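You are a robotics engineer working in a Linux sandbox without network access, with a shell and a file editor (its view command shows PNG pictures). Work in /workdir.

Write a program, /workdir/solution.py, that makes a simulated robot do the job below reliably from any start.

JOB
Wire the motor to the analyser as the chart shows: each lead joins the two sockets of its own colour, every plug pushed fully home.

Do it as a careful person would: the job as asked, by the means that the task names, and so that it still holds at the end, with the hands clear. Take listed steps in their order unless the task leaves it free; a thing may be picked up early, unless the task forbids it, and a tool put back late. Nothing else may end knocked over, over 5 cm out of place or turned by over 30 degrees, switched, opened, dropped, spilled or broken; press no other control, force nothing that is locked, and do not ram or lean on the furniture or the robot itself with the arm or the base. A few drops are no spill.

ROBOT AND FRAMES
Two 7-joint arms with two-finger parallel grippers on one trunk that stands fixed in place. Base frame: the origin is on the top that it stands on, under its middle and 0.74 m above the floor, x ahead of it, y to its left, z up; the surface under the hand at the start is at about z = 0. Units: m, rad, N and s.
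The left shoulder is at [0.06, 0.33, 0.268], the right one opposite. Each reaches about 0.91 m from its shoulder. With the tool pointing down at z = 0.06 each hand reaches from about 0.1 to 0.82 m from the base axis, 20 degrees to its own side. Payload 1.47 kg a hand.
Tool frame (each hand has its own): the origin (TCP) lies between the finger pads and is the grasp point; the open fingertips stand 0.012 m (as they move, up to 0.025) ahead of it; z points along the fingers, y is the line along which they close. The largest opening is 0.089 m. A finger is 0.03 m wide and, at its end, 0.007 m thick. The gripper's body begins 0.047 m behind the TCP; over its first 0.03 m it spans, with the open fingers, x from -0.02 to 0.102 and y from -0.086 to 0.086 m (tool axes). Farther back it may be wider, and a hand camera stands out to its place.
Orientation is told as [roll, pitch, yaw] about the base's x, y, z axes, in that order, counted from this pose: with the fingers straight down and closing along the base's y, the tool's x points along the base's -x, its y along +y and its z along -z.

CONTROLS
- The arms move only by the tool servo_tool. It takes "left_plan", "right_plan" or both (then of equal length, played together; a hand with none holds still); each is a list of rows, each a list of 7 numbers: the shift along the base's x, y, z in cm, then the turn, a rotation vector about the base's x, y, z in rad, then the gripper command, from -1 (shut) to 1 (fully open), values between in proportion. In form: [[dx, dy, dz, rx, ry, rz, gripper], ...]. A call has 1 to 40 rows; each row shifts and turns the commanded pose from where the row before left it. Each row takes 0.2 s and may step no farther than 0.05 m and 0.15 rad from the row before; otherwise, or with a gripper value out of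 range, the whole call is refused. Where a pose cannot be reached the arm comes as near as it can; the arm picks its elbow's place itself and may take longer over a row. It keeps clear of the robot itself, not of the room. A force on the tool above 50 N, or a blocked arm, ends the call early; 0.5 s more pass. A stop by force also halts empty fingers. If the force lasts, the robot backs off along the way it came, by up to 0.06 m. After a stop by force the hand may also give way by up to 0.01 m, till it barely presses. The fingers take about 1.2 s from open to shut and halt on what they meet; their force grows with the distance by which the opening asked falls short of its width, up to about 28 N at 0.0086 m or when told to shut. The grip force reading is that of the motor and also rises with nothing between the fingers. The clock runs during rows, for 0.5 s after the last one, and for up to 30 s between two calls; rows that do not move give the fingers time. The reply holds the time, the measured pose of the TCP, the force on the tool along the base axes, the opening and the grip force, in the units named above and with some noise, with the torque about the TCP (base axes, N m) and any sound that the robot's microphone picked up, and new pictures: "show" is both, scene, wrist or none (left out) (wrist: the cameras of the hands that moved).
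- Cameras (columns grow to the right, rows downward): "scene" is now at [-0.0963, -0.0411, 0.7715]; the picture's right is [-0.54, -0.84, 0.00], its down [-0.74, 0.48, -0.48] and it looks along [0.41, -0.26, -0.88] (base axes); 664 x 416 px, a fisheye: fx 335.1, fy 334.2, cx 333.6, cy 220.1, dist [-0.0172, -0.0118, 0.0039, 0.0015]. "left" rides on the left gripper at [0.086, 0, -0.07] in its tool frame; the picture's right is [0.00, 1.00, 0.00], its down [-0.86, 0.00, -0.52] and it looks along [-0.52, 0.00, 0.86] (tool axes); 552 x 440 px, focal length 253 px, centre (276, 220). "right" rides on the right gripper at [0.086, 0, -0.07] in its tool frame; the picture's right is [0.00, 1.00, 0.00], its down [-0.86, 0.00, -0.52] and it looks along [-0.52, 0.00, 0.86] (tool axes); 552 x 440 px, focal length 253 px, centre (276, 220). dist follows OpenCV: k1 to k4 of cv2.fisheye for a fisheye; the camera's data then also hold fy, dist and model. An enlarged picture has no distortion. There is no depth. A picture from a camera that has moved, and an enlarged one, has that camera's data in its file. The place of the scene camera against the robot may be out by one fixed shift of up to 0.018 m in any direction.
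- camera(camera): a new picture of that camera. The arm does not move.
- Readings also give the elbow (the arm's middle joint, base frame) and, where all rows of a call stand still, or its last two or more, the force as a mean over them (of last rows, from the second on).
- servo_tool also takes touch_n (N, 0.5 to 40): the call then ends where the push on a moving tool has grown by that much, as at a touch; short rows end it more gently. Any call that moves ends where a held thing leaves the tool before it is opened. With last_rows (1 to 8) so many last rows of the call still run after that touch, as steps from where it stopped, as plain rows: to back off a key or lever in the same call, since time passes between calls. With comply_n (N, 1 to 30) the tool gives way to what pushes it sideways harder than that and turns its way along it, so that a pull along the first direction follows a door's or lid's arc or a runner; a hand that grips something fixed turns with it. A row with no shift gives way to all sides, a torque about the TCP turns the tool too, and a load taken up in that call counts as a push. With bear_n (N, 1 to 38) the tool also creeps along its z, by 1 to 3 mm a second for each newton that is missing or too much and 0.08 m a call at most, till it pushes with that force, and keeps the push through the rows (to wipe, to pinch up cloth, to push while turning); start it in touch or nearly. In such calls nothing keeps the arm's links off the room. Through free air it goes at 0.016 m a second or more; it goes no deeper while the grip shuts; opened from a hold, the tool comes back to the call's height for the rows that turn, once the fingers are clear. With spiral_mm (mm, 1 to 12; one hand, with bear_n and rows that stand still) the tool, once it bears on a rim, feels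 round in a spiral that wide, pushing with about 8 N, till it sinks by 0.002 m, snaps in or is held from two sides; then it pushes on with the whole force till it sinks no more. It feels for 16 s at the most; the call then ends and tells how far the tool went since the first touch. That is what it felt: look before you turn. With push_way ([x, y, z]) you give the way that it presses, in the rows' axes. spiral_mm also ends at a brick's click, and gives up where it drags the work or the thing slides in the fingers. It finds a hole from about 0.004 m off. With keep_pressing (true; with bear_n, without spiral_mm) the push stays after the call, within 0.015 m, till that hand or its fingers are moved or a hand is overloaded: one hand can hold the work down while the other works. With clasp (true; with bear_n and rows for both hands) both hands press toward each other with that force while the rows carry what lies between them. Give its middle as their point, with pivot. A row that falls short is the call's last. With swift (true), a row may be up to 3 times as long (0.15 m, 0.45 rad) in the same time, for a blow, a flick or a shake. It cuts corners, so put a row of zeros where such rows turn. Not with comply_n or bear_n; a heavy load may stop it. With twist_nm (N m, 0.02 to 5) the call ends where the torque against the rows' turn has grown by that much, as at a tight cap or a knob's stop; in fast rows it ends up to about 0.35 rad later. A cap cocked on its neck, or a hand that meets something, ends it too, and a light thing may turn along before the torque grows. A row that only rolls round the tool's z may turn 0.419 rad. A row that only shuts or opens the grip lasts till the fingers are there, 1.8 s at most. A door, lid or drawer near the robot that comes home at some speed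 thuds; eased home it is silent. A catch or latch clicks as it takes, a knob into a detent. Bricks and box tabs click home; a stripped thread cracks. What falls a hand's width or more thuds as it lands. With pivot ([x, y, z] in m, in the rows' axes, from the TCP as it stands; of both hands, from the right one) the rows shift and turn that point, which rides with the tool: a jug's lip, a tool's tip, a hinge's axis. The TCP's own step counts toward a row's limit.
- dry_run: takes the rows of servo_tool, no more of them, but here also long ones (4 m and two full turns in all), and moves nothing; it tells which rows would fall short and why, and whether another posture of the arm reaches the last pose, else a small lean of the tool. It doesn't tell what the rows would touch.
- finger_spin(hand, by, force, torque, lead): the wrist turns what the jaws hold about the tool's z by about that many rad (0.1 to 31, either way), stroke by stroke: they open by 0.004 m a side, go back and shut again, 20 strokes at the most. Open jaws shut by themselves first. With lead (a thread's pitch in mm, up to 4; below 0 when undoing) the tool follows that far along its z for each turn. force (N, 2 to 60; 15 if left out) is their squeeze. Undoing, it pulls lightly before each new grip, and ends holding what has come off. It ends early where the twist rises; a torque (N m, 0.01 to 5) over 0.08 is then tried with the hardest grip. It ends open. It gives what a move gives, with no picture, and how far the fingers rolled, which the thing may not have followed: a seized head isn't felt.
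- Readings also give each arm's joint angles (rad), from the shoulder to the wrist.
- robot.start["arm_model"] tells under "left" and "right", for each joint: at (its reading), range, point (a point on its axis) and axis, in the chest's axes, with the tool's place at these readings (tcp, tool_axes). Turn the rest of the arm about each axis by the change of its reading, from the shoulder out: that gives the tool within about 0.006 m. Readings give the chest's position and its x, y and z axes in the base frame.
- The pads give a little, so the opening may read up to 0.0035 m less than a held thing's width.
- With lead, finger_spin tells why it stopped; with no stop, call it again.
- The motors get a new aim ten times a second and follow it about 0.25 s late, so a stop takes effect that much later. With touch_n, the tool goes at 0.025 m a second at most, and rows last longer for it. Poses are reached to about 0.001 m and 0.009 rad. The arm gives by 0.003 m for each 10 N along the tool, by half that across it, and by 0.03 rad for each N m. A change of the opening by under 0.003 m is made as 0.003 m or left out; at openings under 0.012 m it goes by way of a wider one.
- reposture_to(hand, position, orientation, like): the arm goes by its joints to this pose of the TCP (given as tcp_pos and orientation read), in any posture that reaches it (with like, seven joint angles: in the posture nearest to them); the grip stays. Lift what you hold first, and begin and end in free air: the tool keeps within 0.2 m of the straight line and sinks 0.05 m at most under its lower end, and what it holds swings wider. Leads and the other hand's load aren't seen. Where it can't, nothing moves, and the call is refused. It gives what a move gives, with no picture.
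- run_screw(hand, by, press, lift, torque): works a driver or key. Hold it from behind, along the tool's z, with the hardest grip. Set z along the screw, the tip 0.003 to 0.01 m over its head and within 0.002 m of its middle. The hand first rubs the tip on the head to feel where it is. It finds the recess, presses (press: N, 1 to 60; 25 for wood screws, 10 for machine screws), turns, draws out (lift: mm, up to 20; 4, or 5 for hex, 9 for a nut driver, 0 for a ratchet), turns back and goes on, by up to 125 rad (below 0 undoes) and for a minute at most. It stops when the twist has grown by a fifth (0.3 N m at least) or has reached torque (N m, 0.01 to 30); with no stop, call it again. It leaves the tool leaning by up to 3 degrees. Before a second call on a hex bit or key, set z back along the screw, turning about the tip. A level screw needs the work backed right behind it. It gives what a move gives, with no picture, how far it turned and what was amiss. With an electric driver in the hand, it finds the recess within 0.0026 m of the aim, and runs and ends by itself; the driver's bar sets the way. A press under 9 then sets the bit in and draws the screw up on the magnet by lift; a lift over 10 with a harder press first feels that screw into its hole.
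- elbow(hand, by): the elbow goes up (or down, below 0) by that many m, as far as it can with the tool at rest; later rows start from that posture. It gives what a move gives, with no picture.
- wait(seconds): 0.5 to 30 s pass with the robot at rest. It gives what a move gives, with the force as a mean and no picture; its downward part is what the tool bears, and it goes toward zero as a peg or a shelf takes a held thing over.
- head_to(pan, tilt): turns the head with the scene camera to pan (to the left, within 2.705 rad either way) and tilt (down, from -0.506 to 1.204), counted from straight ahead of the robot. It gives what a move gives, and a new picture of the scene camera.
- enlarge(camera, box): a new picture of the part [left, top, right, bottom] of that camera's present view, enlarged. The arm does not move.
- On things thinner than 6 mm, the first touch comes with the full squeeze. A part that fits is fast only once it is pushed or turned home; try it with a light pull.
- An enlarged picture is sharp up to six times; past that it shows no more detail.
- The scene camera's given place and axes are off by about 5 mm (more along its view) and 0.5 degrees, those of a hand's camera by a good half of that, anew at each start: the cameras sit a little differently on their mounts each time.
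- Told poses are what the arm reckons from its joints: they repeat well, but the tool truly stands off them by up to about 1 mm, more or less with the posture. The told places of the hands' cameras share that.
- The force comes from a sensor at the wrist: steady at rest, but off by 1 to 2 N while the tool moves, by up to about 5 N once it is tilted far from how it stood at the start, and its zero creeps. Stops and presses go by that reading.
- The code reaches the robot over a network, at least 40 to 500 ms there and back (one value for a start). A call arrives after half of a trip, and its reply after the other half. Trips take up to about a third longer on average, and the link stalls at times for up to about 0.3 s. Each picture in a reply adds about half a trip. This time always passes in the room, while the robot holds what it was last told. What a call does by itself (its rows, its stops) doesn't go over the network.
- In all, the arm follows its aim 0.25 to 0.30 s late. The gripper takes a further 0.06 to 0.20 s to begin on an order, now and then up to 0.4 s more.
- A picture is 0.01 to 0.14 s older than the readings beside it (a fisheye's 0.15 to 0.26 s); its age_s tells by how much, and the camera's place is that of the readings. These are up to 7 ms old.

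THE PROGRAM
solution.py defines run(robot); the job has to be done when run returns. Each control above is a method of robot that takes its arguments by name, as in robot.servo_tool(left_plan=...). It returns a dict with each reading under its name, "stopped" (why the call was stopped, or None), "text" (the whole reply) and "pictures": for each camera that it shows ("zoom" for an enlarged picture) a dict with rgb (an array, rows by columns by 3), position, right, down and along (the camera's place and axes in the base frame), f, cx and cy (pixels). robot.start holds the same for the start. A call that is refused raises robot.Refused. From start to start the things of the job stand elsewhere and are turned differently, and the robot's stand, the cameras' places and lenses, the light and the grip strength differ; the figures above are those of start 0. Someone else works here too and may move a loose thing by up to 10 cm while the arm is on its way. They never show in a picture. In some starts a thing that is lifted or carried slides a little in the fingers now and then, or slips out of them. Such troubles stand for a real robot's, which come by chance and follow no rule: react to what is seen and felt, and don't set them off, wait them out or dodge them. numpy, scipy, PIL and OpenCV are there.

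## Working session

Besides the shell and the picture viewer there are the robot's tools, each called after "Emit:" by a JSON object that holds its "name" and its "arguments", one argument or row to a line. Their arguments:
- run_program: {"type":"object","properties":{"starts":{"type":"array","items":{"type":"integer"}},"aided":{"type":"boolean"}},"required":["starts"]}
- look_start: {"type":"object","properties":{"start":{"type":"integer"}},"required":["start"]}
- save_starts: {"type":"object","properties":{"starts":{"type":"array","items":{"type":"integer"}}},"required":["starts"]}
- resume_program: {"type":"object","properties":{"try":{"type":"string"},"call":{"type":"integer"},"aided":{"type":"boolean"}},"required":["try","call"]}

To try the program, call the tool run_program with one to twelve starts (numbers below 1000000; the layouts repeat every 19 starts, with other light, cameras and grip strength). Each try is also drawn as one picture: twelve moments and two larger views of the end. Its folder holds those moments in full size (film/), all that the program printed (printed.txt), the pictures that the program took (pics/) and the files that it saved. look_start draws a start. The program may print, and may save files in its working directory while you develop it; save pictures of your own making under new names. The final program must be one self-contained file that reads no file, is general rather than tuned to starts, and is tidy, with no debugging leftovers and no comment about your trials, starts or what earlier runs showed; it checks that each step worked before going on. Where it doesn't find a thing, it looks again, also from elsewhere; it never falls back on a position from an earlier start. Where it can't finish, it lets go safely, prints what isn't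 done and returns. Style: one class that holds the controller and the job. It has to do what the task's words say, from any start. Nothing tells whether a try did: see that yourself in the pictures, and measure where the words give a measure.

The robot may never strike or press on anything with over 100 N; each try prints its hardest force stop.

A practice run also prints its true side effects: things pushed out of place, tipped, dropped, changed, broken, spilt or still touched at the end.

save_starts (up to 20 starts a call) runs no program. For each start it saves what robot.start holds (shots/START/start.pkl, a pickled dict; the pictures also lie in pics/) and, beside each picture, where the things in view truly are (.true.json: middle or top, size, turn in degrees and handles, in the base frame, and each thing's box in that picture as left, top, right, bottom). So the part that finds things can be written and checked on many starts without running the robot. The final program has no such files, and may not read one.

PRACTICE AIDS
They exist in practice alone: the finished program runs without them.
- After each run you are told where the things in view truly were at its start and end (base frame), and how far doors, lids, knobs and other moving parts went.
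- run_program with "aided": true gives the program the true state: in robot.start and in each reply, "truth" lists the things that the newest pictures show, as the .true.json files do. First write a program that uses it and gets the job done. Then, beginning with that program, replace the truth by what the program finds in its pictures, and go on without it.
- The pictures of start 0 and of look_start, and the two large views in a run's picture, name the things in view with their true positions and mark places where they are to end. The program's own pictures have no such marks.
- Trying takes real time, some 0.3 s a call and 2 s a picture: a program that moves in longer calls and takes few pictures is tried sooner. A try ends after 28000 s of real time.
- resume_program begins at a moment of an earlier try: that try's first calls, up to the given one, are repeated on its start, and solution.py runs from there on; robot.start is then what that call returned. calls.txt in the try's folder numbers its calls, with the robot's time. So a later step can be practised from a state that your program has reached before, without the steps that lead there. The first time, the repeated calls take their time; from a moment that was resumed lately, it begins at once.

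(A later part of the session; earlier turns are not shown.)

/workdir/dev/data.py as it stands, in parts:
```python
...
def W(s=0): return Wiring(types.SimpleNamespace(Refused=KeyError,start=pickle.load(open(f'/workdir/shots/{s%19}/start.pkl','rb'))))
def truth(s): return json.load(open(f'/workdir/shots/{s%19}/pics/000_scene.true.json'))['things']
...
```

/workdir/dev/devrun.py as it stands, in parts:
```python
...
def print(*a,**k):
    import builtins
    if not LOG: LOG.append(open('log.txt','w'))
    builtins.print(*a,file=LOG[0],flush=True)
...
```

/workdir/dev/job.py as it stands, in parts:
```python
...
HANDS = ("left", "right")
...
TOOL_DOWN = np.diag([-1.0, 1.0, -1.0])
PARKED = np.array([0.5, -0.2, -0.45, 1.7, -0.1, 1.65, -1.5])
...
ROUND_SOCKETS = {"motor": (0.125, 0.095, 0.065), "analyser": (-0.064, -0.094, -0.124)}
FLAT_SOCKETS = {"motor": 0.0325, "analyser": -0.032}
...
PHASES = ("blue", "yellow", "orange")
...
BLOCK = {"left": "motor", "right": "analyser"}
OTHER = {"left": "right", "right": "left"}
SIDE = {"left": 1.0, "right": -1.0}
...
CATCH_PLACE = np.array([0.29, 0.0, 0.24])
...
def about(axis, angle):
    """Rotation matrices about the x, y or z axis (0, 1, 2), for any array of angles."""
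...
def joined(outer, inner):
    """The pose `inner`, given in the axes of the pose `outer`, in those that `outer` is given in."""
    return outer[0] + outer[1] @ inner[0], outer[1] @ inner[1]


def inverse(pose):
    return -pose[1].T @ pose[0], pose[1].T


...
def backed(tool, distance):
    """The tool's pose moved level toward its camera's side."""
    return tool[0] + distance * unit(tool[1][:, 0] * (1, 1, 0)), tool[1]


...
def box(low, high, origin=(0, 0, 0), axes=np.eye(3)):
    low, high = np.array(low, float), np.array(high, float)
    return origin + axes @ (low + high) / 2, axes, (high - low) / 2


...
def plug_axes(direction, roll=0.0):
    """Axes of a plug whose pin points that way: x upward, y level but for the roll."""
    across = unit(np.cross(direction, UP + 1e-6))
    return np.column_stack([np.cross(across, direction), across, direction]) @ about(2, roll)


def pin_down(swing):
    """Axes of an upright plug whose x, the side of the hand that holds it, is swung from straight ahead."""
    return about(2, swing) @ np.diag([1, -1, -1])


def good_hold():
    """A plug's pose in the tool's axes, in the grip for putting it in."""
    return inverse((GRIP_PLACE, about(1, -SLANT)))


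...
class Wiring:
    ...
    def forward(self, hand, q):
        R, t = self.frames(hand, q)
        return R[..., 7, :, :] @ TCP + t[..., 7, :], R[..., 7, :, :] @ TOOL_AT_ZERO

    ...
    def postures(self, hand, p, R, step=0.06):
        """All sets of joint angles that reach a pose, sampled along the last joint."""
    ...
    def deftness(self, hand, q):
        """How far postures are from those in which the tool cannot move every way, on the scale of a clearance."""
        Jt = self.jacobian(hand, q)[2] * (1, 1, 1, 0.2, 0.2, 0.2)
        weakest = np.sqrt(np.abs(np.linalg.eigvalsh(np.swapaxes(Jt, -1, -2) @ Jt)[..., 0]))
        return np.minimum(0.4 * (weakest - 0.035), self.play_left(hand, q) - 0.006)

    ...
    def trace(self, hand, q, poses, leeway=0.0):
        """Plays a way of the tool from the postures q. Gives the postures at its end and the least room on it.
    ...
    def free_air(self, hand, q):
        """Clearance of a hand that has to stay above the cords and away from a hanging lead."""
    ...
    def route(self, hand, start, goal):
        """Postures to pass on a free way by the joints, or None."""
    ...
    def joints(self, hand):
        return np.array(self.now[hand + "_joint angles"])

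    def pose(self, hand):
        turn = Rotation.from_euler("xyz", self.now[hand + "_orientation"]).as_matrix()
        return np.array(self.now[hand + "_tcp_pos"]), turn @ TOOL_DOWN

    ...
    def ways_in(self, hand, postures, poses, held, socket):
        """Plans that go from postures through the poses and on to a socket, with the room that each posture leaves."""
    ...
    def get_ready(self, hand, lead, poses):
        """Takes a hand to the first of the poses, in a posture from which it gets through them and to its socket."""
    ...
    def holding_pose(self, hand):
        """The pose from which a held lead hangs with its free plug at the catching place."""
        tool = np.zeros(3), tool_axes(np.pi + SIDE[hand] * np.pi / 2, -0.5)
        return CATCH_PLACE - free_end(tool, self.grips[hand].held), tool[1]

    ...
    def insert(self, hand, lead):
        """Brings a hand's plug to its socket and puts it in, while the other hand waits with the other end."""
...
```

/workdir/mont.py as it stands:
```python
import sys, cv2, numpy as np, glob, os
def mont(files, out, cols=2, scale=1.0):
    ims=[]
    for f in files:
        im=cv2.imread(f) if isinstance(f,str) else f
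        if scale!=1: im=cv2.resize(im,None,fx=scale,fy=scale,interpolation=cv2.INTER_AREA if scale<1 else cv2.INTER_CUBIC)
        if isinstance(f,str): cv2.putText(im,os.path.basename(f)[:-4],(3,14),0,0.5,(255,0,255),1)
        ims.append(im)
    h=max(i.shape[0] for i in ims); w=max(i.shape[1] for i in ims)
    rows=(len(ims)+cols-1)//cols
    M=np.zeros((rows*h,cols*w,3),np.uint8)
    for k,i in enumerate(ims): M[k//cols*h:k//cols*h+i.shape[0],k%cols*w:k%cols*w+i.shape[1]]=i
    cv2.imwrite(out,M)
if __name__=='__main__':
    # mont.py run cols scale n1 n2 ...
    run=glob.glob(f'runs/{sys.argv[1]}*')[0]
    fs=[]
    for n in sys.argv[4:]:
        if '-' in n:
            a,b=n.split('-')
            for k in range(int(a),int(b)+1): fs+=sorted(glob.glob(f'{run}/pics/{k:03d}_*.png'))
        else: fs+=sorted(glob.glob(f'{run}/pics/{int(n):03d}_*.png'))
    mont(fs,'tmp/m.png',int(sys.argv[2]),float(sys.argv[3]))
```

```bash
cd /workdir; cat dev/parts/60_handle.py dev/parts/70_job.py dev/devrun.py; cat lg.sh
```

```text
    # ------------------------------------------------------------------ putting a plug in

    def look_in_hand(self, hand, lead, grip, view, slides=(0,)):
        """Measures anew how far the held plug has slid and swung between the pads."""
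        tool, free = self.pose(hand), about(1, pitch_of(grip.held[1]))
        found = []
        for slide in slides:
            def held(x):
                turn, pivot = about(1, x[3]), grip.held[0] - 0.018 * free[:, 2]
                return pivot + free @ (x[:3] + (0, 0, slide)) + turn @ (grip.held[0] - pivot), turn @ grip.held[1]

            x, shares = fit(lambda x: [(view, parts, joined(tool, held(x))) for parts in telling_parts(lead)],
                            [0.0005, 0.0015, 0.003, 0.03])
            p, R = joined(tool, held(x))
            body, ahead = paint(sample(view, p + SHOULDER_SPOTS @ R.T), lead).mean(1)
            found.append((sum(shares) + 0.5 * (body - ahead), held(x)))
        score, grip.held = max(found, key=lambda f: f[0])
        return score

    def look_at_socket(self, hand, grip, socket, rig, first=False):
        """Sees the held plug and its socket in one picture. Gives the rig's pose and the line of sight."""
        view = self.zoom(hand, self.socket_pose(socket, rig)[0] + 0.02 * UP, 0.12)
        if self.look_in_hand(hand, socket[0], grip, view, SLIDES if first else (0,)) < 0.3 * first - 0.5 * (not first):
            raise RuntimeError("the %s plug is not seen in the fingers" % socket[0])
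        marks = rig_parts(), [socket_mark(self.sockets[socket], socket[0])]

        def moved(x):
            return nudged(rig, np.r_[x[:3], 0, 0, x[3]])

        x, (_, share) = fit(lambda x: [(view, some, moved(x)) for some in marks], [0.005, 0.005, 0.002, 0.02],
                            ROUGH if first else NEAR)
        if share < 0.2:
            raise RuntimeError("the %s socket of the %s is not seen" % socket)
        return moved(x), self.socket_pose(socket, moved(x))[0] - view["position"]

    def peck(self, hand, place, depth):
        """Lifts the pin, brings the tool over a place and pushes down till it bears. Gives the force in free air."""
        R = self.pose(hand)[1]
        self.glide(hand, raised(self.pose(hand), 0.003), (place + 0.003 * UP, R), pace=0.003)
        for _ in range(3):
            miss = (place - self.pose(hand)[0]) * (1, 1, 0)
            if np.linalg.norm(miss) > 0.0003:
                self.shift(hand, miss)
        self.play(hand, [STILL] * 2)
        idle = self.force(hand)
        self.shift(hand, -(depth + 0.003) * UP, pace=0.0007, touch=5)
        self.press(hand, idle, 6)
        return idle

    def enter(self, hand, grip, socket, seat):
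        """Stands the pin on the face beside its hole, sees the way from there, and feels for the hole."""
        lead, rig, self.snapped = socket[0], self.rig, False
        place = joined(inverse(rig), seat)

        def tool_at(gap, across=0.0):
            return joined(joined(rig, (place[0] + (across, 0, PIN[lead] + gap), place[1])), inverse(grip.held))

        def tip(tool):
            p, R = joined(tool, grip.held)
            return p + PIN[lead] * R[:, 2]

        if self.glide(hand, tool_at(0.016), pace=0.005, touch=8):
            raise RuntimeError("something lies over the %s socket of the %s" % socket)
        rig, _ = self.look_at_socket(hand, grip, socket, rig, first=True)
        self.glide(hand, tool_at(0.012, -0.01), tool_at(0.004, -0.01), pace=0.003)
        self.peck(hand, tool_at(0.002, -0.01)[0], 0.004)
        bearing = self.pose(hand)
        for across in DITHER:
            rig, sight = self.look_at_socket(hand, grip, socket, rig)
            start, hole = tip(bearing), self.socket_pose(socket, rig)[0]
            if abs(start[2] - FACE) > 0.0045:
                raise RuntimeError("the pin does not meet the rig's face")
            way = hole + sight * (start - hole)[2] / sight[2] + across * rig[1][:, 0] - start
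            idle = self.peck(hand, bearing[0] + way, PIN[lead] - 0.003)
            if self.pose(hand)[0][2] < bearing[0][2] - 0.0008:
                self.press(hand, idle, 13)
            if self.pose(hand)[0][2] < bearing[0][2] - 0.0025:
                self.look_in_hand(hand, lead, grip, self.zoom(hand, hole + 0.02 * UP, 0.12))
                if self.snapped or tip(self.pose(hand))[2] < start[2] - 0.002:
                    return idle
        raise RuntimeError("the %s plug does not find its socket" % lead)

    def press(self, hand, idle, most):
        """Pushes down, giving way sideways, till a plug snaps in or the push reaches `most`; then eases off."""
        for _ in range(20):
            load = self.force(hand) - idle
            if self.snapped or load[2] > most:
                break
            self.play(hand, [np.r_[np.clip(load[:2] / SIDE_STIFFNESS, -0.0005, 0.0005), -0.0012, 0, 0, 0], STILL, STILL])
        self.play(hand, [np.r_[0, 0, max(self.force(hand)[2] - idle[2], 0) / STIFFNESS, 0, 0, 0], STILL, STILL])

    def push_home(self, hand, grip, socket, seat, idle):
        """Pushes the entered plug till it snaps in. If it sticks, it is left to right itself and gripped again."""
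        self.press(hand, idle, 18)
        for gap in (0.009, 0.007):
            if not self.snapped:
                self.set_opening(hand, grip.width + 0.005)
                self.glide(hand, above(self.pose(hand), joined(seat, inverse(good_hold()))[0][2] + gap), pace=0.004)
                self.set_opening(hand, 0.0)
                if abs(self.width(hand) - grip.width) > 0.002:
                    break
                self.press(hand, idle, 30)
        if not self.snapped:
            grip.chances = 0
            raise RuntimeError("the %s plug does not go home" % socket[0])

    def insert(self, hand, lead):
        """Brings a hand's plug to its socket and puts it in, while the other hand waits with the other end."""
        grip, socket, other = self.grips[hand], (lead, BLOCK[hand]), OTHER[hand]
        grip.chances -= 1
        plans = list(self.ways_in(hand, self.joints(hand)[None], [self.pose(hand)], grip.held, socket))
        plan = best_of(plans) or max(plans, key=lambda plan: plan.room)
        if self.grips[other]:
            waiting = self.waiting_pose(other, socket)
            self.together({hand: plan.way[0], other: above(waiting, plan.way[0][0][2])})
            self.carry(other, waiting)
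        self.carry(hand, *plan.way)
        self.push_home(hand, grip, socket, plan.seat, self.enter(hand, grip, socket, plan.seat))
        self.plugged.append(socket)
        self.let_go(hand)
        self.withdraw(hand)
        self.park(hand)

    def unplug(self, hand, lead):
        """Draws a plug out of its socket, so that the lead's other end can be taken anew."""
        socket, other = (lead, BLOCK[hand]), OTHER[hand]
        if self.grips[other]:
            self.carry(other, self.waiting_pose(other, socket))
        self.plugged.remove(socket)
        try:
            tool = joined(self.seats(hand, socket)[0], inverse(good_hold()))
            over, entry, top = self.lane(tool)
            self.set_opening(hand, 0.026 if lead == "black" else 0.021)
            self.get_ready(hand, lead, [top])
            self.carry(hand, entry, over)
            self.glide(hand, raised(tool, 0.001), pace=0.003, touch=8)
            self.shut(hand, good_hold(), 2)
        except self.troubles:
            self.plugged += [socket] * (self.grips[hand] is None)
            raise
        self.glide(hand, over, pace=0.002)
        self.carry(hand, entry, top)
        if not self.grips[other]:
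            self.carry(hand, self.lifted(hand, top))

    def withdraw(self, hand):
        """Takes a hand back up to free air, by another way if it meets something on the first."""
        tool = self.pose(hand)
        if tool[0][2] < WAITING - 0.01:
            ways = [self.lane(tool)] * bool(tool[1][2, 0] < -0.3) + [[above(tool, CORD_HEIGHT + 0.04)]]
            ways.sort(key=lambda way: -min(self.trace(hand, self.joints(hand), [tool, *way])[1][0], -0.004))
            if self.glide(hand, *ways[0], pace=0.02, touch=8):
                self.glide(hand, raised(self.pose(hand), -0.01), raised(tool, 0.02), pace=0.01)
                self.glide(hand, ways[-1][-1], pace=0.01)

    # ------------------------------------------------------------------ the job

    def take_stock(self):
        """Checks the rig's place and finds the loose plugs in an overview."""
        views = self.overview()
        rig, share = self.fit_rig(views, self.rig)
        if share < 0.3:
            rig, share = self.fit_rig(views, self.find_rig(self.see("scene")), ROUGH)
        if np.linalg.norm(rig[0] - self.rig[0]) > 0.003:
            self.rig = rig[0] * (1, 1, 0), about(2, heading(rig[1][:, 0]))
        for lead in LEADS:
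            found = [(share, pose, view) for view in views if self.open_sockets(lead)
                     for share, pose in self.loose_plugs([view], lead, np.array([0.25, 0, 0]), (0.32, 0.52))]
            self.loose[lead] = [f[1:] for f in distinct(sorted(found, key=lambda f: -f[0]), lambda f: f[1])[:2]]

    def next_lead(self):
        """The lead to go on with: one that lies on top. Setbacks put it off."""
        waiting = [lead for lead in LEADS if self.open_sockets(lead) and self.setbacks[lead] < MOST_SETBACKS]
        return min(waiting, default=None, key=lambda lead: self.setbacks[lead] // 3 + 1.1 * self.is_covered(lead))

    def advance(self, lead):
        """Takes the step that the state of a lead calls for."""
        holding = [hand for hand in HANDS if self.grips[hand]]
        unfit = [hand for hand in holding if self.grips[hand].chances <= 0]
        served = [hand for hand in HANDS if (lead, BLOCK[hand]) in self.plugged]
        if served and (unfit or not holding):
            self.unplug(served[0], lead)
        elif not holding:
            self.pick_up(lead)
        elif len(holding) == 1 and not served:
            self.catch(holding[0], lead)
        elif unfit:
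            self.hand_over(unfit[0])
        else:
            self.insert(min(holding, key=lambda hand: self.pose(hand)[0][2]), lead)

    def check_hands(self):
        """Notes plugs that have slipped in the fingers or out of them, and brings low hands back up."""
        self.dangling = []
        for hand, grip in self.grips.items():
            if grip and self.width(hand) < 0.003:
                self.attempt(self.let_go, hand)
            elif grip and abs(self.width(hand) - grip.width) > 0.002:
                grip.chances = 0
            self.attempt(self.withdraw, hand)

    def wire(self, lead):
        """Goes on with a lead till it is in, is in neither hand, or has had too many setbacks."""
        while self.open_sockets(lead) and self.setbacks[lead] < MOST_SETBACKS:
            self.setbacks[lead] += not self.attempt(self.advance, lead)
            self.check_hands()
            if not any(self.grips.values()):
                return
        for hand in HANDS:
            if self.grips[hand]:
                self.attempt(self.put_down, hand)
                self.attempt(self.let_go, hand)
                self.attempt(self.withdraw, hand)

    def attempt(self, step, *arguments):
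        """Runs a step and tells whether it worked."""
        try:
            step(*arguments)
        except self.troubles as trouble:
            print("setback:", trouble)
            return False
        return True

    def run(self):
        if any(self.attempt(self.survey) for _ in range(3)):
            while any(self.attempt(self.take_stock) for _ in range(3)) and self.next_lead():
                self.wire(self.next_lead())
        for hand in HANDS:
            self.attempt(self.park, hand)
        for lead in LEADS:
            for socket in self.open_sockets(lead):
                print("not done: the %s plug in the %s" % socket)


def run(robot):
    Wiring(robot).run()
"Wraps the job with logging; never part of the final program."
import sys,pickle,time,os,glob,traceback,json
import job
from job import *
np.set_printoptions(precision=4,suppress=True,linewidth=200)
LOG=[]
def print(*a,**k):
    import builtins
    if not LOG: LOG.append(open('log.txt','w'))
    builtins.print(*a,file=LOG[0],flush=True)
job.print=lambda *a:None
class Proxy:
    def __init__(s,r,n=0): s.r=r; s.n=n; s.start=r.start; s.Refused=r.Refused; s.truth=None; s.known={}
    def __getattr__(s,k):
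        f=getattr(s.r,k)
        def g(**a):
            s.n+=1; o=f(**a)
            if o.get('truth'): s.truth=o['truth']
            if o.get('stopped') and 'as much as' not in o['stopped']: print('   #%d stop: %s'%(s.n,o['stopped'][:110]))
            h=[l for l in o['text'].split('\n') if 'heard' in l]
            if h: print('   #%d %s'%(s.n,h))
            return o
        return g
def ps(pose):
    p,R=pose; return '[%.4f %.4f %.4f] h%.0f t%.1f r%.0f'%(*p,np.degrees(heading(R[:,2])),np.degrees(-np.arcsin(R[2,2])),np.degrees(heading(plug_axes(R[:,2]).T@R[:,0])))
def hs(h): return '[%.1f %.1f %.1f] b%.1f'%(*(h[0]@h[1]*1000),np.degrees(np.arctan2(h[1][0,2],h[1][2,2])))
class Dev(Wiring):
    def say(s,*a): print('#%d t%.0f'%(s.robot.n,s.now['t']),*a,flush=True)
    def true(s,lead,pose):
        T=[t for t in (s.robot.truth or []) if 'plug' in t['name'] and t['name'].startswith(lead.replace('black','sensor'))]
        if not T: return ''
        c=pose[0]-pose[1][:,2]*(0.0125 if lead=='black' else 0.01); t=min(T,key=lambda t:np.linalg.norm(c-t['centre']))
        return '| err %s true yaw%.0f tilt%.0f'%(((c-t['centre'])*1000).round(1),t['yaw']+90,90-t['tilt'])
    def as_view(s,camera,picture):
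        v=super().as_view(camera,picture); v['n']=getattr(s.robot,'n',0)
        pickle.dump(dict({k:x for k,x in v.items() if k not in('image','rgb')},truth=s.robot.truth),open('v%04d.pkl'%v['n'],'wb')); return v
    def dump(s,tag):
        st={k:v for k,v in s.__dict__.items() if k not in('robot','now','last_view','troubles','shs')}
        st['loose']={k:[(p,dict(v,image=None,rgb=None)) for p,v in L] for k,L in s.loose.items()}
        st['last_view']={k:dict(v,image=np.zeros(v['image'].shape,np.uint8),rgb=None) for k,v in s.last_view.items()}
        pickle.dump((st,{k:v for k,v in s.now.items() if k!='pictures'}),open('s%04d.pkl'%s.robot.n,'wb')); s.say('==',tag)
    def calibrate(s,h): super().calibrate(h); s.say('cal',h,s.mount_error[h],s.rig[0])
    def attempt(s,step,*a):
        def f(*a):
            try: step(*a)
            except s.troubles as e:
                s.say('FAIL',type(e).__name__[:3],e,[f.name+':%d'%f.lineno for f in traceback.extract_tb(e.__traceback__) if 'job.py' in f.filename]); s.see('scene'); raise
        return super().attempt(f,*a)
    def take_stock(s,*a):
        s.now=s.robot.wait(seconds=0.5); s.dump('')
        t=time.process_time(); r=super().take_stock(*a); s.say('stock',' '.join('%s%d%s'%(k[:3],len(v),'c'*bool(len(v)==2 and s.is_covered(k))) for k,v in s.loose.items()),'%.1fs'%(time.process_time()-t))
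        if s.plugged:
            for y in (0.08,-0.08): s.zoom('scene',s.rig[0]+s.rig[1]@(ROW,y,FACE+0.02),0.15)
        if s.robot.n>=LIMIT[0] or len(s.plugged)>=LIMIT[1]: raise KeyboardInterrupt
    def advance(s,lead):
        if sum(s.setbacks.values())>LIMIT[2]: raise KeyboardInterrupt
        s.now=s.robot.wait(seconds=0.5); s.dump(lead); s.see('scene'); super().advance(lead)
    def pick_up(s,lead): super().pick_up(lead); s.say('PICKED',lead,np.round(s.tried[-1][1],2),[(h,g.width) for h,g in s.grips.items() if g])
    def catch(s,holder,lead):
        super().catch(holder,lead); h=OTHER[holder]; g=s.grips[h]; s.zoom(h,s.pose(h)[0]-0.02*UP,0.12); s.say('CAUGHT',h,'w%.4f'%g.width,hs(g.held),s.true(lead,joined(s.pose(h),g.held)))
    def hand_over(s,hand): super().hand_over(hand); s.say('HANDED',hand)
    def unplug(s,hand,lead): super().unplug(hand,lead); s.say('UNPLUGGED',hand)
    def hanging_plug(s,hand,lead,middle):
        r=super().hanging_plug(hand,lead,middle); s.say('hanging',((r[0]-CATCH_PLACE)*1000).round(),'tilt%.0f'%np.degrees(np.arccos(-r[1][2,2])),'to%.0f'%np.degrees(heading(r[1][:,2])),'x%.0f'%(np.degrees(heading(r[1][:,0]))%180),np.round(max(s.shs,key=sum),2),s.true(lead,r)); return r
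    shs=[]
    def guesses(s,*a): s.shs=[]; return super().guesses(*a)
    def measure(s,*a,**k): r=super().measure(*a,**k); s.sh=np.round(r[1],2); s.shs=s.shs+[r[1]]; return r
    def spot(s,views,lead,*a): r=super().spot(views,lead,*a); s.say('spot',r and ps(r),s.sh,r and s.true(lead,r)); return r
    def glide(s,hand,*poses,**o):
        try: return super().glide(hand,*poses,**o)
        except RuntimeError as e:
            if 'not free' in str(e):
                import data; s.say('  blocked',data.whyway(s,hand,s.joints(hand),[s.pose(hand),*poses]),s.joints(hand).round(2))
            raise
    def look_at_socket(s,hand,grip,socket,rig,**a):
        r=super().look_at_socket(hand,grip,socket,rig,**a); P=joined(s.pose(hand),grip.held); tip=P[0]+PIN[socket[0]]*P[1][:,2]
        hole=s.socket_pose(socket,r[0])[0]; way=hole+r[1]*(tip-hole)[2]/r[1][2]-tip
        s.say('look',hs(grip.held),s.true(socket[0],P)[1:],'z%.1f'%((tip[2]-FACE)*1000),'way',(way@r[0][1]*1000)[:2].round(1),'blind',((s.socket_pose(socket)[0]-tip)@r[0][1]*1000)[:2].round(1),np.round(SH[-2]+SH[-1],2)); return r
    def press(s,hand,idle,most):
        s.plog=[]; r=super().press(hand,idle,most); z0=s.plog[0][0]
        if most>6: s.say('  press',most,s.snapped,'z0 %.1f'%z0,' '.join('%.1f:%.0f,%.0f,%.0f'%(z-z0,*(f-idle)) for z,f in s.plog)); s.plog=None; return r
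    def peck(s,hand,place,depth):
        r=super().peck(hand,place,depth); s.say('peck',((s.pose(hand)[0]-place)*1000).round(1)); return r
    plog=None
    def play(s,hand,rows,**o):
        r=super().play(hand,rows,**o)
        if s.plog is not None: s.plog.append((s.pose(hand)[0][2]*1000,s.force(hand)))
        if r and o.get('touch_n',0) >5: s.say('  touch',o['touch_n'],s.pose(hand)[0],s.force(hand))
        return r
    def push_home(s,hand,grip,socket,seat,idle):
        super().push_home(hand,grip,socket,seat,idle); s.zoom(hand,seat[0]+0.02*UP,0.12); s.say('IN',socket,s.true(socket[0],seat))
SH=[]
_fit=job.fit
def fit2(*a,**k): r=_fit(*a,**k); SH.append([float(x) for x in r[1]]); del SH[:-3]; return r
job.fit=fit2
LIMIT=[10**6,9,6]
def go(robot,resume=None,plugs=9,setbacks=5,lead=None):
    LIMIT[1:]=plugs,setbacks
    try:
        if resume:
            w=load(robot,*resume); w.now=robot.start; w.setbacks=dict.fromkeys(LEADS,0); w.survey=lambda:None
            w.dump=lambda tag,d=w.dump:(w.__dict__.pop('survey',0),w.__dict__.pop('dump',0),d(tag))
            if lead: w.wire(lead); w.survey=lambda:None; w.dump=lambda tag,d=w.dump:(w.__dict__.pop('survey',0),w.__dict__.pop('dump',0),d(tag))
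        else: w=Dev(Proxy(robot))
        w.run()
    except KeyboardInterrupt:
        pass
    w.say('end',len(w.plugged),w.setbacks)
def load(robot,run,n):
    f=max(f for f in glob.glob('/workdir/runs/%s*/s*.pkl'%run) if int(f[-8:-4])<=n)
    st,now=pickle.load(open(f,'rb'))
    w=Dev.__new__(Dev); w.__dict__.update(st); w.robot=Proxy(robot,n); w.now=robot.start; w.troubles=(RuntimeError,ValueError,cv2.error,robot.Refused)
    for h in HANDS:
        if w.width(h)<0.018: w.opening[h]=0.0
    return w
def side_cam(w,hand,target,dirs,dist=0.42):
    for d in dirs:
        a=unit(d); r=unit(np.cross(a,UP)); c,s=np.cos(0.5435),np.sin(0.5435)
        R=np.column_stack([r,np.cross(a,r),a])@np.array([[0,1,0],[-c,0,-s],[-s,0,c]])
        if w.go_to(hand,target-dist*a-R@CAMERA_PLACE,R): return True
#!/bin/sh
# lg.sh RUN [pattern] [width] [from] [to]
d=$(ls -d runs/$1 runs/$1* 2>/dev/null | head -1); f=$d/log.txt; [ -f $f ] || f=$d/printed.txt
awk -v a=${4:-0} -v b=${5:-99999} '{n=$1; sub("#","",n)} n+0>=a && n+0<=b' $f | grep -E "${2:-FAIL|IN |end|stop|plan}" | sed -E "s/  +/ /g; s/true //; s/0\.([0-9]{3})[0-9]/.\1/g; s/ t[0-9]+ / /; s/'//g; s/, None, \)/)/; s/FAIL Run/FAIL/; s/:[0-9]+(,|\])/\1/g" | cut -c1-${3:-150}
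```

Emit:
{"name": "run_program", "arguments": {
  "starts": [41],
  "aided": true
}}

```text
start 41: the program ran to its end; ended at 198 s after 112 calls; force stops 0; side effects: sensor lead is still touched; picture: runs/033_start41/film.png
truly, at the start (base frame, m): blue phase lead middle [0.409, -0.269, 0.003]; blue phase plug middle [0.317, -0.213, 0.006], turned 69.0 degrees; blue phase plug middle [0.302, -0.252, 0.006], turned 69.0 degrees; yellow phase lead middle [0.446, 0.405, 0.003]; yellow phase plug middle [0.338, 0.412, 0.006], turned 98.0 degrees; yellow phase plug middle [0.343, 0.37, 0.006], turned 98.0 degrees; orange phase lead middle [0.383, 0.21, 0.02]; orange phase plug middle [0.346, 0.253, 0.006], turned 56.0 degrees; orange phase plug middle [0.323, 0.218, 0.006], turned 56.0 degrees; sensor lead middle [0.36, -0.365, 0.003]; sensor plug middle [0.275, -0.301, 0.006], turned 64.0 degrees; sensor plug middle [0.257, -0.339, 0.006], turned 64.0 degrees; wiring chart middle [0.531, 0.077, 0.133], turned -88.0 degrees; motor test rig middle [0.25, 0.013, 0.027], turned -91.0 degrees
truly, at the end (base frame, m): blue phase lead middle [0.409, -0.269, 0.003]; blue phase plug middle [0.317, -0.213, 0.006], turned 69.0 degrees; yellow phase lead middle [0.446, 0.405, 0.003]; yellow phase plug middle [0.338, 0.412, 0.006], turned 98.0 degrees; yellow phase plug middle [0.343, 0.37, 0.006], turned 98.0 degrees; orange phase lead middle [0.383, 0.21, 0.02]; orange phase plug middle [0.346, 0.253, 0.006], turned 56.0 degrees; orange phase plug middle [0.323, 0.218, 0.006], turned 56.0 degrees; sensor lead middle [0.259, 0.039, 0.434]; sensor plug middle [0.256, 0.017, 0.254], turned 88.0 degrees; motor test rig middle [0.25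, 0.013, 0.027], turned -91.0 degrees; wiring chart middle [0.531, 0.077, 0.133], turned -88.0 degrees
```

```bash
cd /workdir; ./lg.sh 033 '.' 200
```

```text
#9 cal left [ .004 .000 -.005 -.000 -.000 -.000] [.249 .013 0. ]
#14 cal right [ 0.002 -.001 -.000 .001 -.002 .000] [.250 .012 0. ]
#18 == 
#20 stock bla2 blu2 ora2 yel2 1.1s
#21 == black
#25 spot [.263 -.296 .008] h155 t-6.8 r1 [0.7 0.12] | err [ 0.1 -1. 1.2] yaw154 tilt0
#29 PICKED black [3.14 0. 0.03] [(right, .017)]
#30 == black
#40 hanging [15. 20. -5.] tilt8 to-73 x147 [0.34 0.57] | err [-0.9 0.2 -3.1] yaw74 tilt85
#40 FAIL no free way for the arm [advance, catch, get_ready, travel]
#42 == black
#52 FAIL the free black plug is not seen hanging [advance, catch, hanging_plug]
#54 == black
#63 hanging [15. 21. -3.] tilt6 to-52 x63 [0.39 0.61] | err [-0.9 0.1 -0.3] yaw74 tilt85
#70 hanging [14. 22. -6.] tilt6 to-67 x180 [0.42 0.51] | err [-1.2 0.8 -3.4] yaw74 tilt85
#70 FAIL the left hand has no posture that leads to its socket [advance, catch, get_ready]
#72 == black
#81 hanging [14. 19. -5.] tilt9 to-87 x69 [0.55 0.33] | err [-1.6 -0.6 -2.9] yaw74 tilt85
#86 CAUGHT left w.017 [-11.5 0.0 32.0] b34.7 | err [ 0.2 -0.6 -3. ] yaw71 tilt85
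#87 == black
#101 HANDED right
#102 == black
#111 hanging [-30. 14. 2.] tilt20 to-3 x7 [0.56 0.53] | err [-0.6 -2.6 -0.4] yaw178 tilt69
#111 FAIL the right hand has no posture that leads to its socket [advance, catch, get_ready]
#112 end 0 {black: 4, blue: 0, orange: 0, yellow: 0}
```

```bash
cd /workdir; cat fl.py; python3 fl.py 3 0.8 033:38 033:40 033:50 033:52 033:79 033:81 033:86 033:109 033:111
```

```text
# fl.py cols scale RUN:call ... : the last hand zoom at or before each call
import sys; sys.path.insert(0,'/workdir/dev')
from data import *
ims=[]; k=float(sys.argv[2])
for a in sys.argv[3:]:
    if ':' in a: run,a=a.split(':')
    kind='camera' if a[-1]=='s' else 'enlarge'; n=int(a.rstrip('s'))
    N=[int(l.split()[0]) for l in open(rundir(run)+'/calls.txt') if l.split()[3]==kind]
    n=min(c for c in N if c>=n) if kind=='camera' else max(c for c in N if c<=n)
    im=cv2.imread(picfile(run,n))
    if kind=='camera': im=cv2.resize(im[70:310,190:491],(552,440),interpolation=cv2.INTER_CUBIC)
    elif im.shape[0]>500: im=cv2.resize(im,(440,440),interpolation=cv2.INTER_AREA)
    im=cv2.resize(im,None,fx=k,fy=k,interpolation=cv2.INTER_AREA); cv2.putText(im,run[-2:]+':%d'%n,(3,14),0,0.5,(255,0,255),2); ims.append(im)
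mont(ims,'/workdir/tmp/m.png',int(sys.argv[1]),1)
```

View /workdir/tmp/m.png

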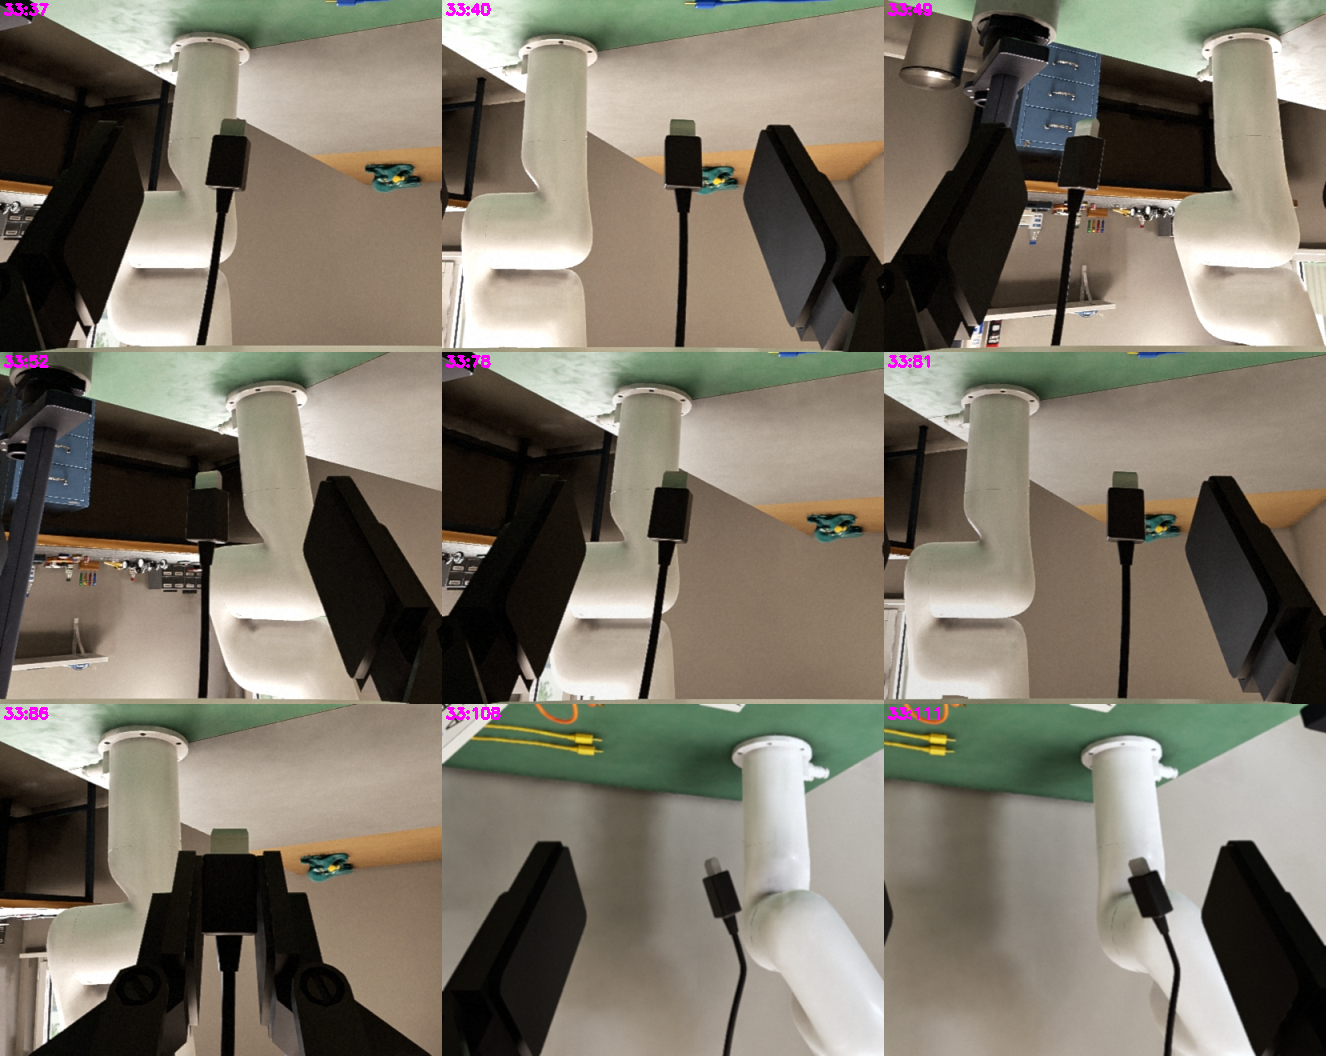

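```bash
cd /workdir; cat dev/off.py dev/data.py; ls shots | wc -l; ls shots | head -50 | tr '\n' ' '
```

```text
import sys; sys.path.insert(0,'/workdir/dev')
from data import *
def setup(s):
    w=W(s); T=truth(s)
    rig=[t for t in T if t['name']=='motor test rig'][0]; ch=[t for t in T if t['name']=='wiring chart'][0]
    w.rig=(np.array(rig['centre'])*[1,1,0],about(2,np.radians(rig['yaw']+90)))
    A=about(2,np.radians(ch['yaw']+90)); foot=np.array(ch['centre'])*[1,1,0]-A[:,0]*0.0965
    w.room=w.room[:3]+[box((-1,0.53,-1),(2,2,2)),box((0.7,-2,-1),(2,2,2)),box((0,-0.21,0),(0.1,0.21,0.283),foot,A@about(1,0.36))]
    w.now=dict(w.now); 
    for h in HANDS: w.now[h+'_joint angles']=PARKED
    for b in ROUND_SOCKETS:
        w.sockets.update({(l,b):y for l,y in zip(PHASES,ROUND_SOCKETS[b])}); w.sockets['black',b]=FLAT_SOCKETS[b]
    for t in T:
        if 'plug' in t['name']:
            lead=t['name'].split()[0].replace('sensor','black'); a=np.radians(t['yaw']+90); d=np.array([np.cos(a),np.sin(a),0])
            w.loose.setdefault(lead,[]).append((np.r_[t['centre'][:2],0.0065]+d*(0.0125 if lead=='black' else 0.01),plug_axes(d)))
    return w
def P(p,h,t=0): return np.array(p),plug_axes(np.array([np.cos(h)*np.cos(t),np.sin(h)*np.cos(t),-np.sin(t)]))
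def reason(w,lead,plug,slants=SLANTS):
    out=[]
    for sl in slants:
        g=w.grip_for(lead,plug,sl)
        if not g: out.append('nogrip'); continue
        best=None
        for h in HANDS:
            Q=w.postures(h,*g.tool,step=0.12)
            if not len(Q): continue
            st,sp=w.trace(h,Q,[g.tool,*w.approach(g.tool)]); fa=w.free_air(h,st); m=np.minimum(sp,fa); k=m.argmax()
            if best is None or m[k]>best[0]: best=(m[k],h[0]+':'+(whyway(w,h,Q[k],[g.tool,*w.approach(g.tool)]) if sp[k]<=fa[k] else 'air%.0f'%(fa[k]*1000)))
        out.append(best[1] if best else 'noik')
    return out
def world(s):
    w=setup(s); w.bench=dict(position=np.array([0.3,0,2.]),axes=np.diag([1.,-1,-1]),f=10,cx=50,cy=50,image=np.tile(np.float32([.2,.5,.3]),(100,100,1))); w.table=box((-0.1,-0.40,-1),(0.7,0.53,1)); return w

def explain(w,lead,task,plug=None,slants=SLANTS[:1],seats=1):
    plug=plug or task.plug; out=[]
    for slant,grip,hand,postures,starts,spare in w.reaches(lead,plug,slants):
        for seat in w.seats(task.socket)[:seats]:
            end=joined(seat,inverse(grip.held)); lane=w.lane(end); o=[]
            for way in w.carry_ways(grip.tool,lane[-1],task):
                poses=[grip.tool,*way,*lane[1::-1],end]; sp=w.trace(hand,postures,poses)[1]
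                R=[whyway(w,hand,q,poses) for q in postures[np.argsort(-sp)[:1]]] if sp.max()>-0.03 else [max((whyway(w,hand,q,poses) for q in postures[::2]),key=lambda t:float(t.split('@')[1]))]
                o.append(R[0])
            out.append('%s%d %s'%(hand[0],len(postures),' '.join(o)))
    return ' | '.join(out)

def reason2(w,lead,plug,sl=SLANTS[0]):
    g=w.grip_for(lead,plug,sl)
    if not g: return 'nogrip'
    out=[]
    for h in HANDS:
        Q=w.postures(h,*g.tool,step=0.12)
        if not len(Q): out.append(h[0]+':noik'); continue
        c=w.clearance(h,Q)
        if c.max()<=0: k,v=why(w,h,Q[c.argmax()]); out.append('%s:%s%.0f'%(h[0],k+':',v*1000)); continue
        Q=Q[c>0]; poses=[g.tool,*w.approach(g.tool)]; st,sp=w.trace(h,Q,poses); k=sp.argmax()
        out.append(h[0]+'>'+whyway(w,h,Q[k],poses))
    return ' '.join(out)
import sys,pickle,json,time,types,glob,os; sys.path[:0]=['/workdir/dev','/workdir']
from job import *
import job
from mont import mont
np.set_printoptions(precision=4,suppress=True,linewidth=200)
def W(s=0): return Wiring(types.SimpleNamespace(Refused=KeyError,start=pickle.load(open(f'/workdir/shots/{s%19}/start.pkl','rb'))))
def truth(s): return json.load(open(f'/workdir/shots/{s%19}/pics/000_scene.true.json'))['things']
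def load(f,cam='scene'):
    p=json.load(open(f[:-4]+'.json')); p={k:(np.array(v) if isinstance(v,list) else v) for k,v in p.items()}
    p['rgb']=cv2.imread(f)[...,::-1].copy()
    v=dict(p,camera=cam,axes=np.column_stack([p['right'],p['down'],p['along']]),image=np.float32(p['rgb'])/255,mount=np.eye(3))
    if cam!='scene':
        c,s=np.cos(0.5435),np.sin(0.5435)
        v['mount']=v['axes']@np.array([[0,1,0],[-c,0,-s],[-s,0,c]]); v['tcp']=v['position']-v['mount']@CAMERA_PLACE; v['width']=0.03
    return v
def thaw(v): return dict(v,image=levelled(v['rgb']))
def draw(view,items,scale=1,crop=None,reach=None):
    im=cv2.resize(view['rgb'][...,::-1],None,fx=scale,fy=scale,interpolation=cv2.INTER_CUBIC); allp=[]
    for parts,pose in items:
        pts,n,k=outline(view,parts,pose); uv=project(view,pts@pose[1].T+pose[0])*scale; allp.append(uv)
        for u in uv:
            if np.abs(u).max()<1e4: cv2.circle(im,(int(u[0]),int(u[1])),1,(255,0,255),-1)
        if reach:
            _,_,f,st,_=edges(view,parts,pose,reach)
            for u,a in zip(f*scale,st):
                if a>0.3: cv2.circle(im,(int(u[0]),int(u[1])),1,(255,255,0),-1)
    if crop:
        c=np.vstack(allp).mean(0); im=cv2.getRectSubPix(im,(crop,crop),(float(c[0]),float(c[1])))
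    return im
def why(w,hand,q,floor=0.0):
    "name of the tightest constraint for one posture"
    b=w.balls(hand,q); mv=BALL_LINK>=2; c=b[mv]; r=(BALL_RADIUS+BALL_MARGIN)[mv]; L=BALL_LINK[mv]; out={}
    names=['post']*3+['wall']*(len(w.room)-4)+['chart']+['rig']*3+['plug']*9
    for n,bx in zip(names,w.obstacles()):
        g=box_gap(c,[bx])-r; out['%s%d'%(n,L[g.argmin()])]=min(g.min(),out.get('%s%d'%(n,L[g.argmin()]),1))
    o=HANDS[hand=='left']; ob=w.balls(o,w.joints(o)); out['arm']=(np.linalg.norm(c[:,None]-ob,axis=-1)-BALL_RADIUS-0.02-r[:,None]).min()
    g=c[:,2]-r; out['table%d'%L[g.argmin()]]=g.min()
    i,j=SELF_PAIRS; out['self']=(np.linalg.norm(b[i]-b[j],axis=-1)-BALL_RADIUS[i]-BALL_RADIUS[j]-0.01).min()
    lo,hi=w.limits[hand].T; e=np.minimum(q-lo,hi-q); out['q%d'%(e.argmin()+1)]=0.15*(e.min()-0.04)
    k=min(out,key=out.get); return k,out[k]
def whyway(w,hand,q,poses):
    worst=(why(w,hand,q),0); S=steps(poses,0.035,0.2)
    for n,(p,R) in enumerate(S):
        a=w.follow(hand,q,p,R); c=why(w,hand,a); sm=0.2*(0.55-np.abs(a-q).max()); q=a
        if sm<c[1]: c=('jump',sm)
        if c[1]<worst[0][1]: worst=(c,(n+1)/len(S))
        if c[1]<-0.03: break
    return '%s:%.0f@%.1f'%(worst[0][0],worst[0][1]*1000,worst[1])
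def rundir(run): return sorted(glob.glob('/workdir/runs/%s*'%run))[0]
def picfile(run,n):
    d=rundir(run); calls=[int(l.split()[0]) for l in open(d+'/calls.txt') if l.split()[3] in('head_to','camera','enlarge')]
    fs=[f for f in sorted(glob.glob(d+'/pics/*.png'),key=lambda f:int(os.path.basename(f).split('_')[0])) if '/000_' not in f]
    return dict(zip(calls[::-1],fs[::-1]))[n]
def V(run,n):
    v=pickle.load(open('%s/v%04d.pkl'%(rundir(run),n),'rb')); v['rgb']=cv2.imread(picfile(run,n))[...,::-1].copy(); return thaw(v)
def S(run,n):
    st,now=pickle.load(open('%s/s%04d.pkl'%(rundir(run),n),'rb')); w=Wiring.__new__(Wiring); w.__dict__.update(st); w.now=now; w.bench=None; return w
19
0 1 10 11 12 13 14 15 16 17 18 2 3 4 5 6 7 8 9 
```

```bash
cd /workdir; cat > dev/off.py <<'E'
import sys; sys.path.insert(0,'/workdir/dev')
from data import *
def setup(s):
    w=W(s); T=truth(s)
    rig=[t for t in T if t['name']=='motor test rig'][0]; ch=[t for t in T if t['name']=='wiring chart'][0]
    w.rig=(np.array(rig['centre'])*[1,1,0],about(2,np.radians(rig['yaw']+90)))
    A=about(2,np.radians(ch['yaw']+90)); foot=np.array(ch['centre'])*[1,1,0]-A[:,0]*0.0965
    w.room=w.room[:3]+[box((-1,0.53,-1),(2,2,2)),box((0.7,-2,-1),(2,2,2)),box((0,-0.21,0),(0.1,0.21,0.283),foot,A@about(1,0.36))]
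    w.now=dict(w.now)
    for h in HANDS: put(w,h,PARKED)
    for b in ROUND_SOCKETS:
        w.sockets.update({(l,b):y for l,y in zip(PHASES,ROUND_SOCKETS[b])}); w.sockets['black',b]=FLAT_SOCKETS[b]
    for t in T:
        if 'plug' in t['name']:
            lead=t['name'].split()[0].replace('sensor','black'); a=np.radians(t['yaw']+90); d=np.array([np.cos(a),np.sin(a),0])
            w.loose.setdefault(lead,[]).append(((np.r_[t['centre'][:2],0.0065]+d*(0.0125 if lead=='black' else 0.01),plug_axes(d)),None))
    def travel(h,q):
        if w.route(h,w.joints(h),q) is None: raise RuntimeError('no route')
        put(w,h,q)
    w.travel=travel
    return w
def put(w,h,q):
    p,R=w.forward(h,q); w.now[h+'_joint angles']=np.array(q); w.now[h+'_tcp_pos']=p; w.now[h+'_orientation']=Rotation.from_matrix(R@TOOL_DOWN).as_euler('xyz')
E
cat > tmp/t20.py <<'E'
import sys; sys.path.insert(0,'/workdir/dev')
from off import *
for s in map(int,sys.argv[1:]):
  for hand in HANDS:
    w=setup(s); holder=OTHER[hand]; w.grips[holder]=SimpleNamespace(held=good_hold())
    w.get_ready(holder,'black',[w.holding_pose(holder)])
    out=[]
    for sw in range(-30,211,15):
        plug=CATCH_PLACE,pin_down(SIDE[hand]*np.radians(sw)); tool=joined(plug,inverse(good_hold())); poses=[backed(tool,0.1),tool]
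        Q=w.postures(hand,*poses[0],step=0.1); Q=Q[np.minimum(w.free_air(hand,Q),w.deftness(hand,Q))>0]
        a=w.trace(hand,Q,poses)[1].max(initial=-.099) if len(Q) else -.099
        pl=list(w.ways_in(hand,Q,poses,good_hold(),('black',BLOCK[hand])))
        out.append('%3.0f/%3.0f'%(a*1000,max(-99,1000*max(p.room for p in pl))))
    print('%2d %s rig %.2f'%(s,hand[0],w.rig[0][0]),' '.join(out))
print(' '*13,' '.join('%7d'%k for k in range(-30,211,15)))
E
python3 tmp/t20.py 0 1 2 3 4 5 6 7
```

```text
 0 l rig 0.38  32/ 16  50/ 16  71/ 16  87/ 16  79/ 16  91/ 16  95/ 16  86/ 16  80/ 16  75/ 16  47/ 16  34/ 16  39/ -2 -99/-99 -99/-99 -99/-99 -13/-33
 0 r rig 0.38  32/ 15  50/ 15  71/ 15  74/ 15  86/ 15  99/ 15  99/ 15  92/ 15  89/ 15  87/ 15  64/ 15  49/ 15  39/  5 -99/-99 -99/-99 -99/-99 -13/-31
 1 l rig 0.34  32/ 11  23/ 11  18/ 11  27/ 11  51/ 11  88/ 11  95/ 11  86/ 11  80/ 11  75/ 11  48/ 11  34/ 11  39/  5 -99/-99 -99/-99 -99/-99 -13/-32
 1 r rig 0.34  32/ 18  27/ 18  18/ 18  23/ 18  43/ 18  77/ 18  99/ 18  92/ 18  89/ 18  87/ 18  64/ 18  49/ 18  39/  5 -99/-99 -99/-99 -99/-99 -13/-33
 2 l rig 0.35  32/ 17  50/ 17  49/ 17  57/ 17  80/ 17  91/ 17  95/ 17  86/ 17  80/ 17  75/ 17  48/ 17  34/ 17  39/  5 -99/-99 -99/-99 -99/-99 -13/-31
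 2 r rig 0.35  32/ 16  50/ 16  49/ 16  57/ 16  79/ 16  99/ 16  99/ 16  92/ 16  89/ 16  87/ 16  64/ 16  49/ 16  39/  5 -99/-99 -99/-99 -99/-99 -13/-31
 3 l rig 0.25  25/ 13   3/  3 -99/-99   0/  0  18/ 18  51/ 25  95/ 25  86/ 25  80/ 22  75/ 22  48/ 17  34/ 21  39/  5 -99/-99 -99/-99 -99/-99 -13/-31
 3 r rig 0.25  18/ 10   0/  0 -99/-99   3/  3  25/ 14  66/ 14  99/ 14  92/ 14  89/ 14  87/ 14  64/ 14  49/ 14  39/  5 -99/-99 -99/-99 -99/-99 -13/-33
 4 l rig 0.36  32/ 25  50/ 25  71/ 24  87/ 25  80/ 24  91/ 24  95/ 22  86/ 22  80/ 20  75/ 21  48/ 19  34/ 19  39/  3 -99/-99 -99/-99 -99/-99 -13/-31
 4 r rig 0.36  32/ 24  50/ 26  71/ 26  80/ 26  90/ 26  99/ 26  99/ 27  92/ 26  89/ 26  87/ 25  64/ 25  49/ 24  39/  5 -99/-99 -99/-99 -99/-99 -13/-32
 5 l rig 0.32  32/ 14  50/ 14  42/ 14  40/ 14  54/ 14  81/ 14  95/ 14  86/ 14  80/ 14  75/ 14  48/ 14  34/ 14  39/  5 -99/-99 -99/-99 -99/-99 -13/-32
 5 r rig 0.32  32/ 27  40/ 27  42/ 27  58/ 27  88/ 27  99/ 27  99/ 27  92/ 27  89/ 25  87/ 25  64/ 25  49/ 22  39/  5 -99/-99 -99/-99 -99/-99 -13/-31
 6 l rig 0.25  32/-33  16/-33  10/-33  18/-33  41/-33  77/-30  95/-31  86/-30  80/-31  75/-30  48/-31  34/-31  39/-30 -99/-99 -99/-99 -99/-99 -13/-32
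 6 r rig 0.25  32/ 28  18/ 18  10/ 10  16/ 16  37/ 31  71/ 31  99/ 31  92/ 31  89/ 30  87/ 31  64/ 30  49/ 29  39/ -4 -99/-99 -99/-99 -99/-99 -13/-31
 7 l rig 0.21  13/ 12 -99/-99 -99/-99 -99/-99 -99/-99  28/ 25  71/ 24  86/ 24  80/ 21  75/ 22  48/ 17  34/ 20  39/  1 -99/-99 -99/-99 -99/-99 -13/-33
 7 r rig 0.21 -99/-99 -99/-99 -99/-99 -99/-99  13/ -5  56/ -5  99/ -5  92/ -5  89/ -5  87/ -5  64/ -5  49/ -5  39/ -5 -99/-99 -99/-99 -99/-99 -13/-32
                  -30     -15       0      15      30      45      60      75      90     105     120     135     150     165     180     195     210
```

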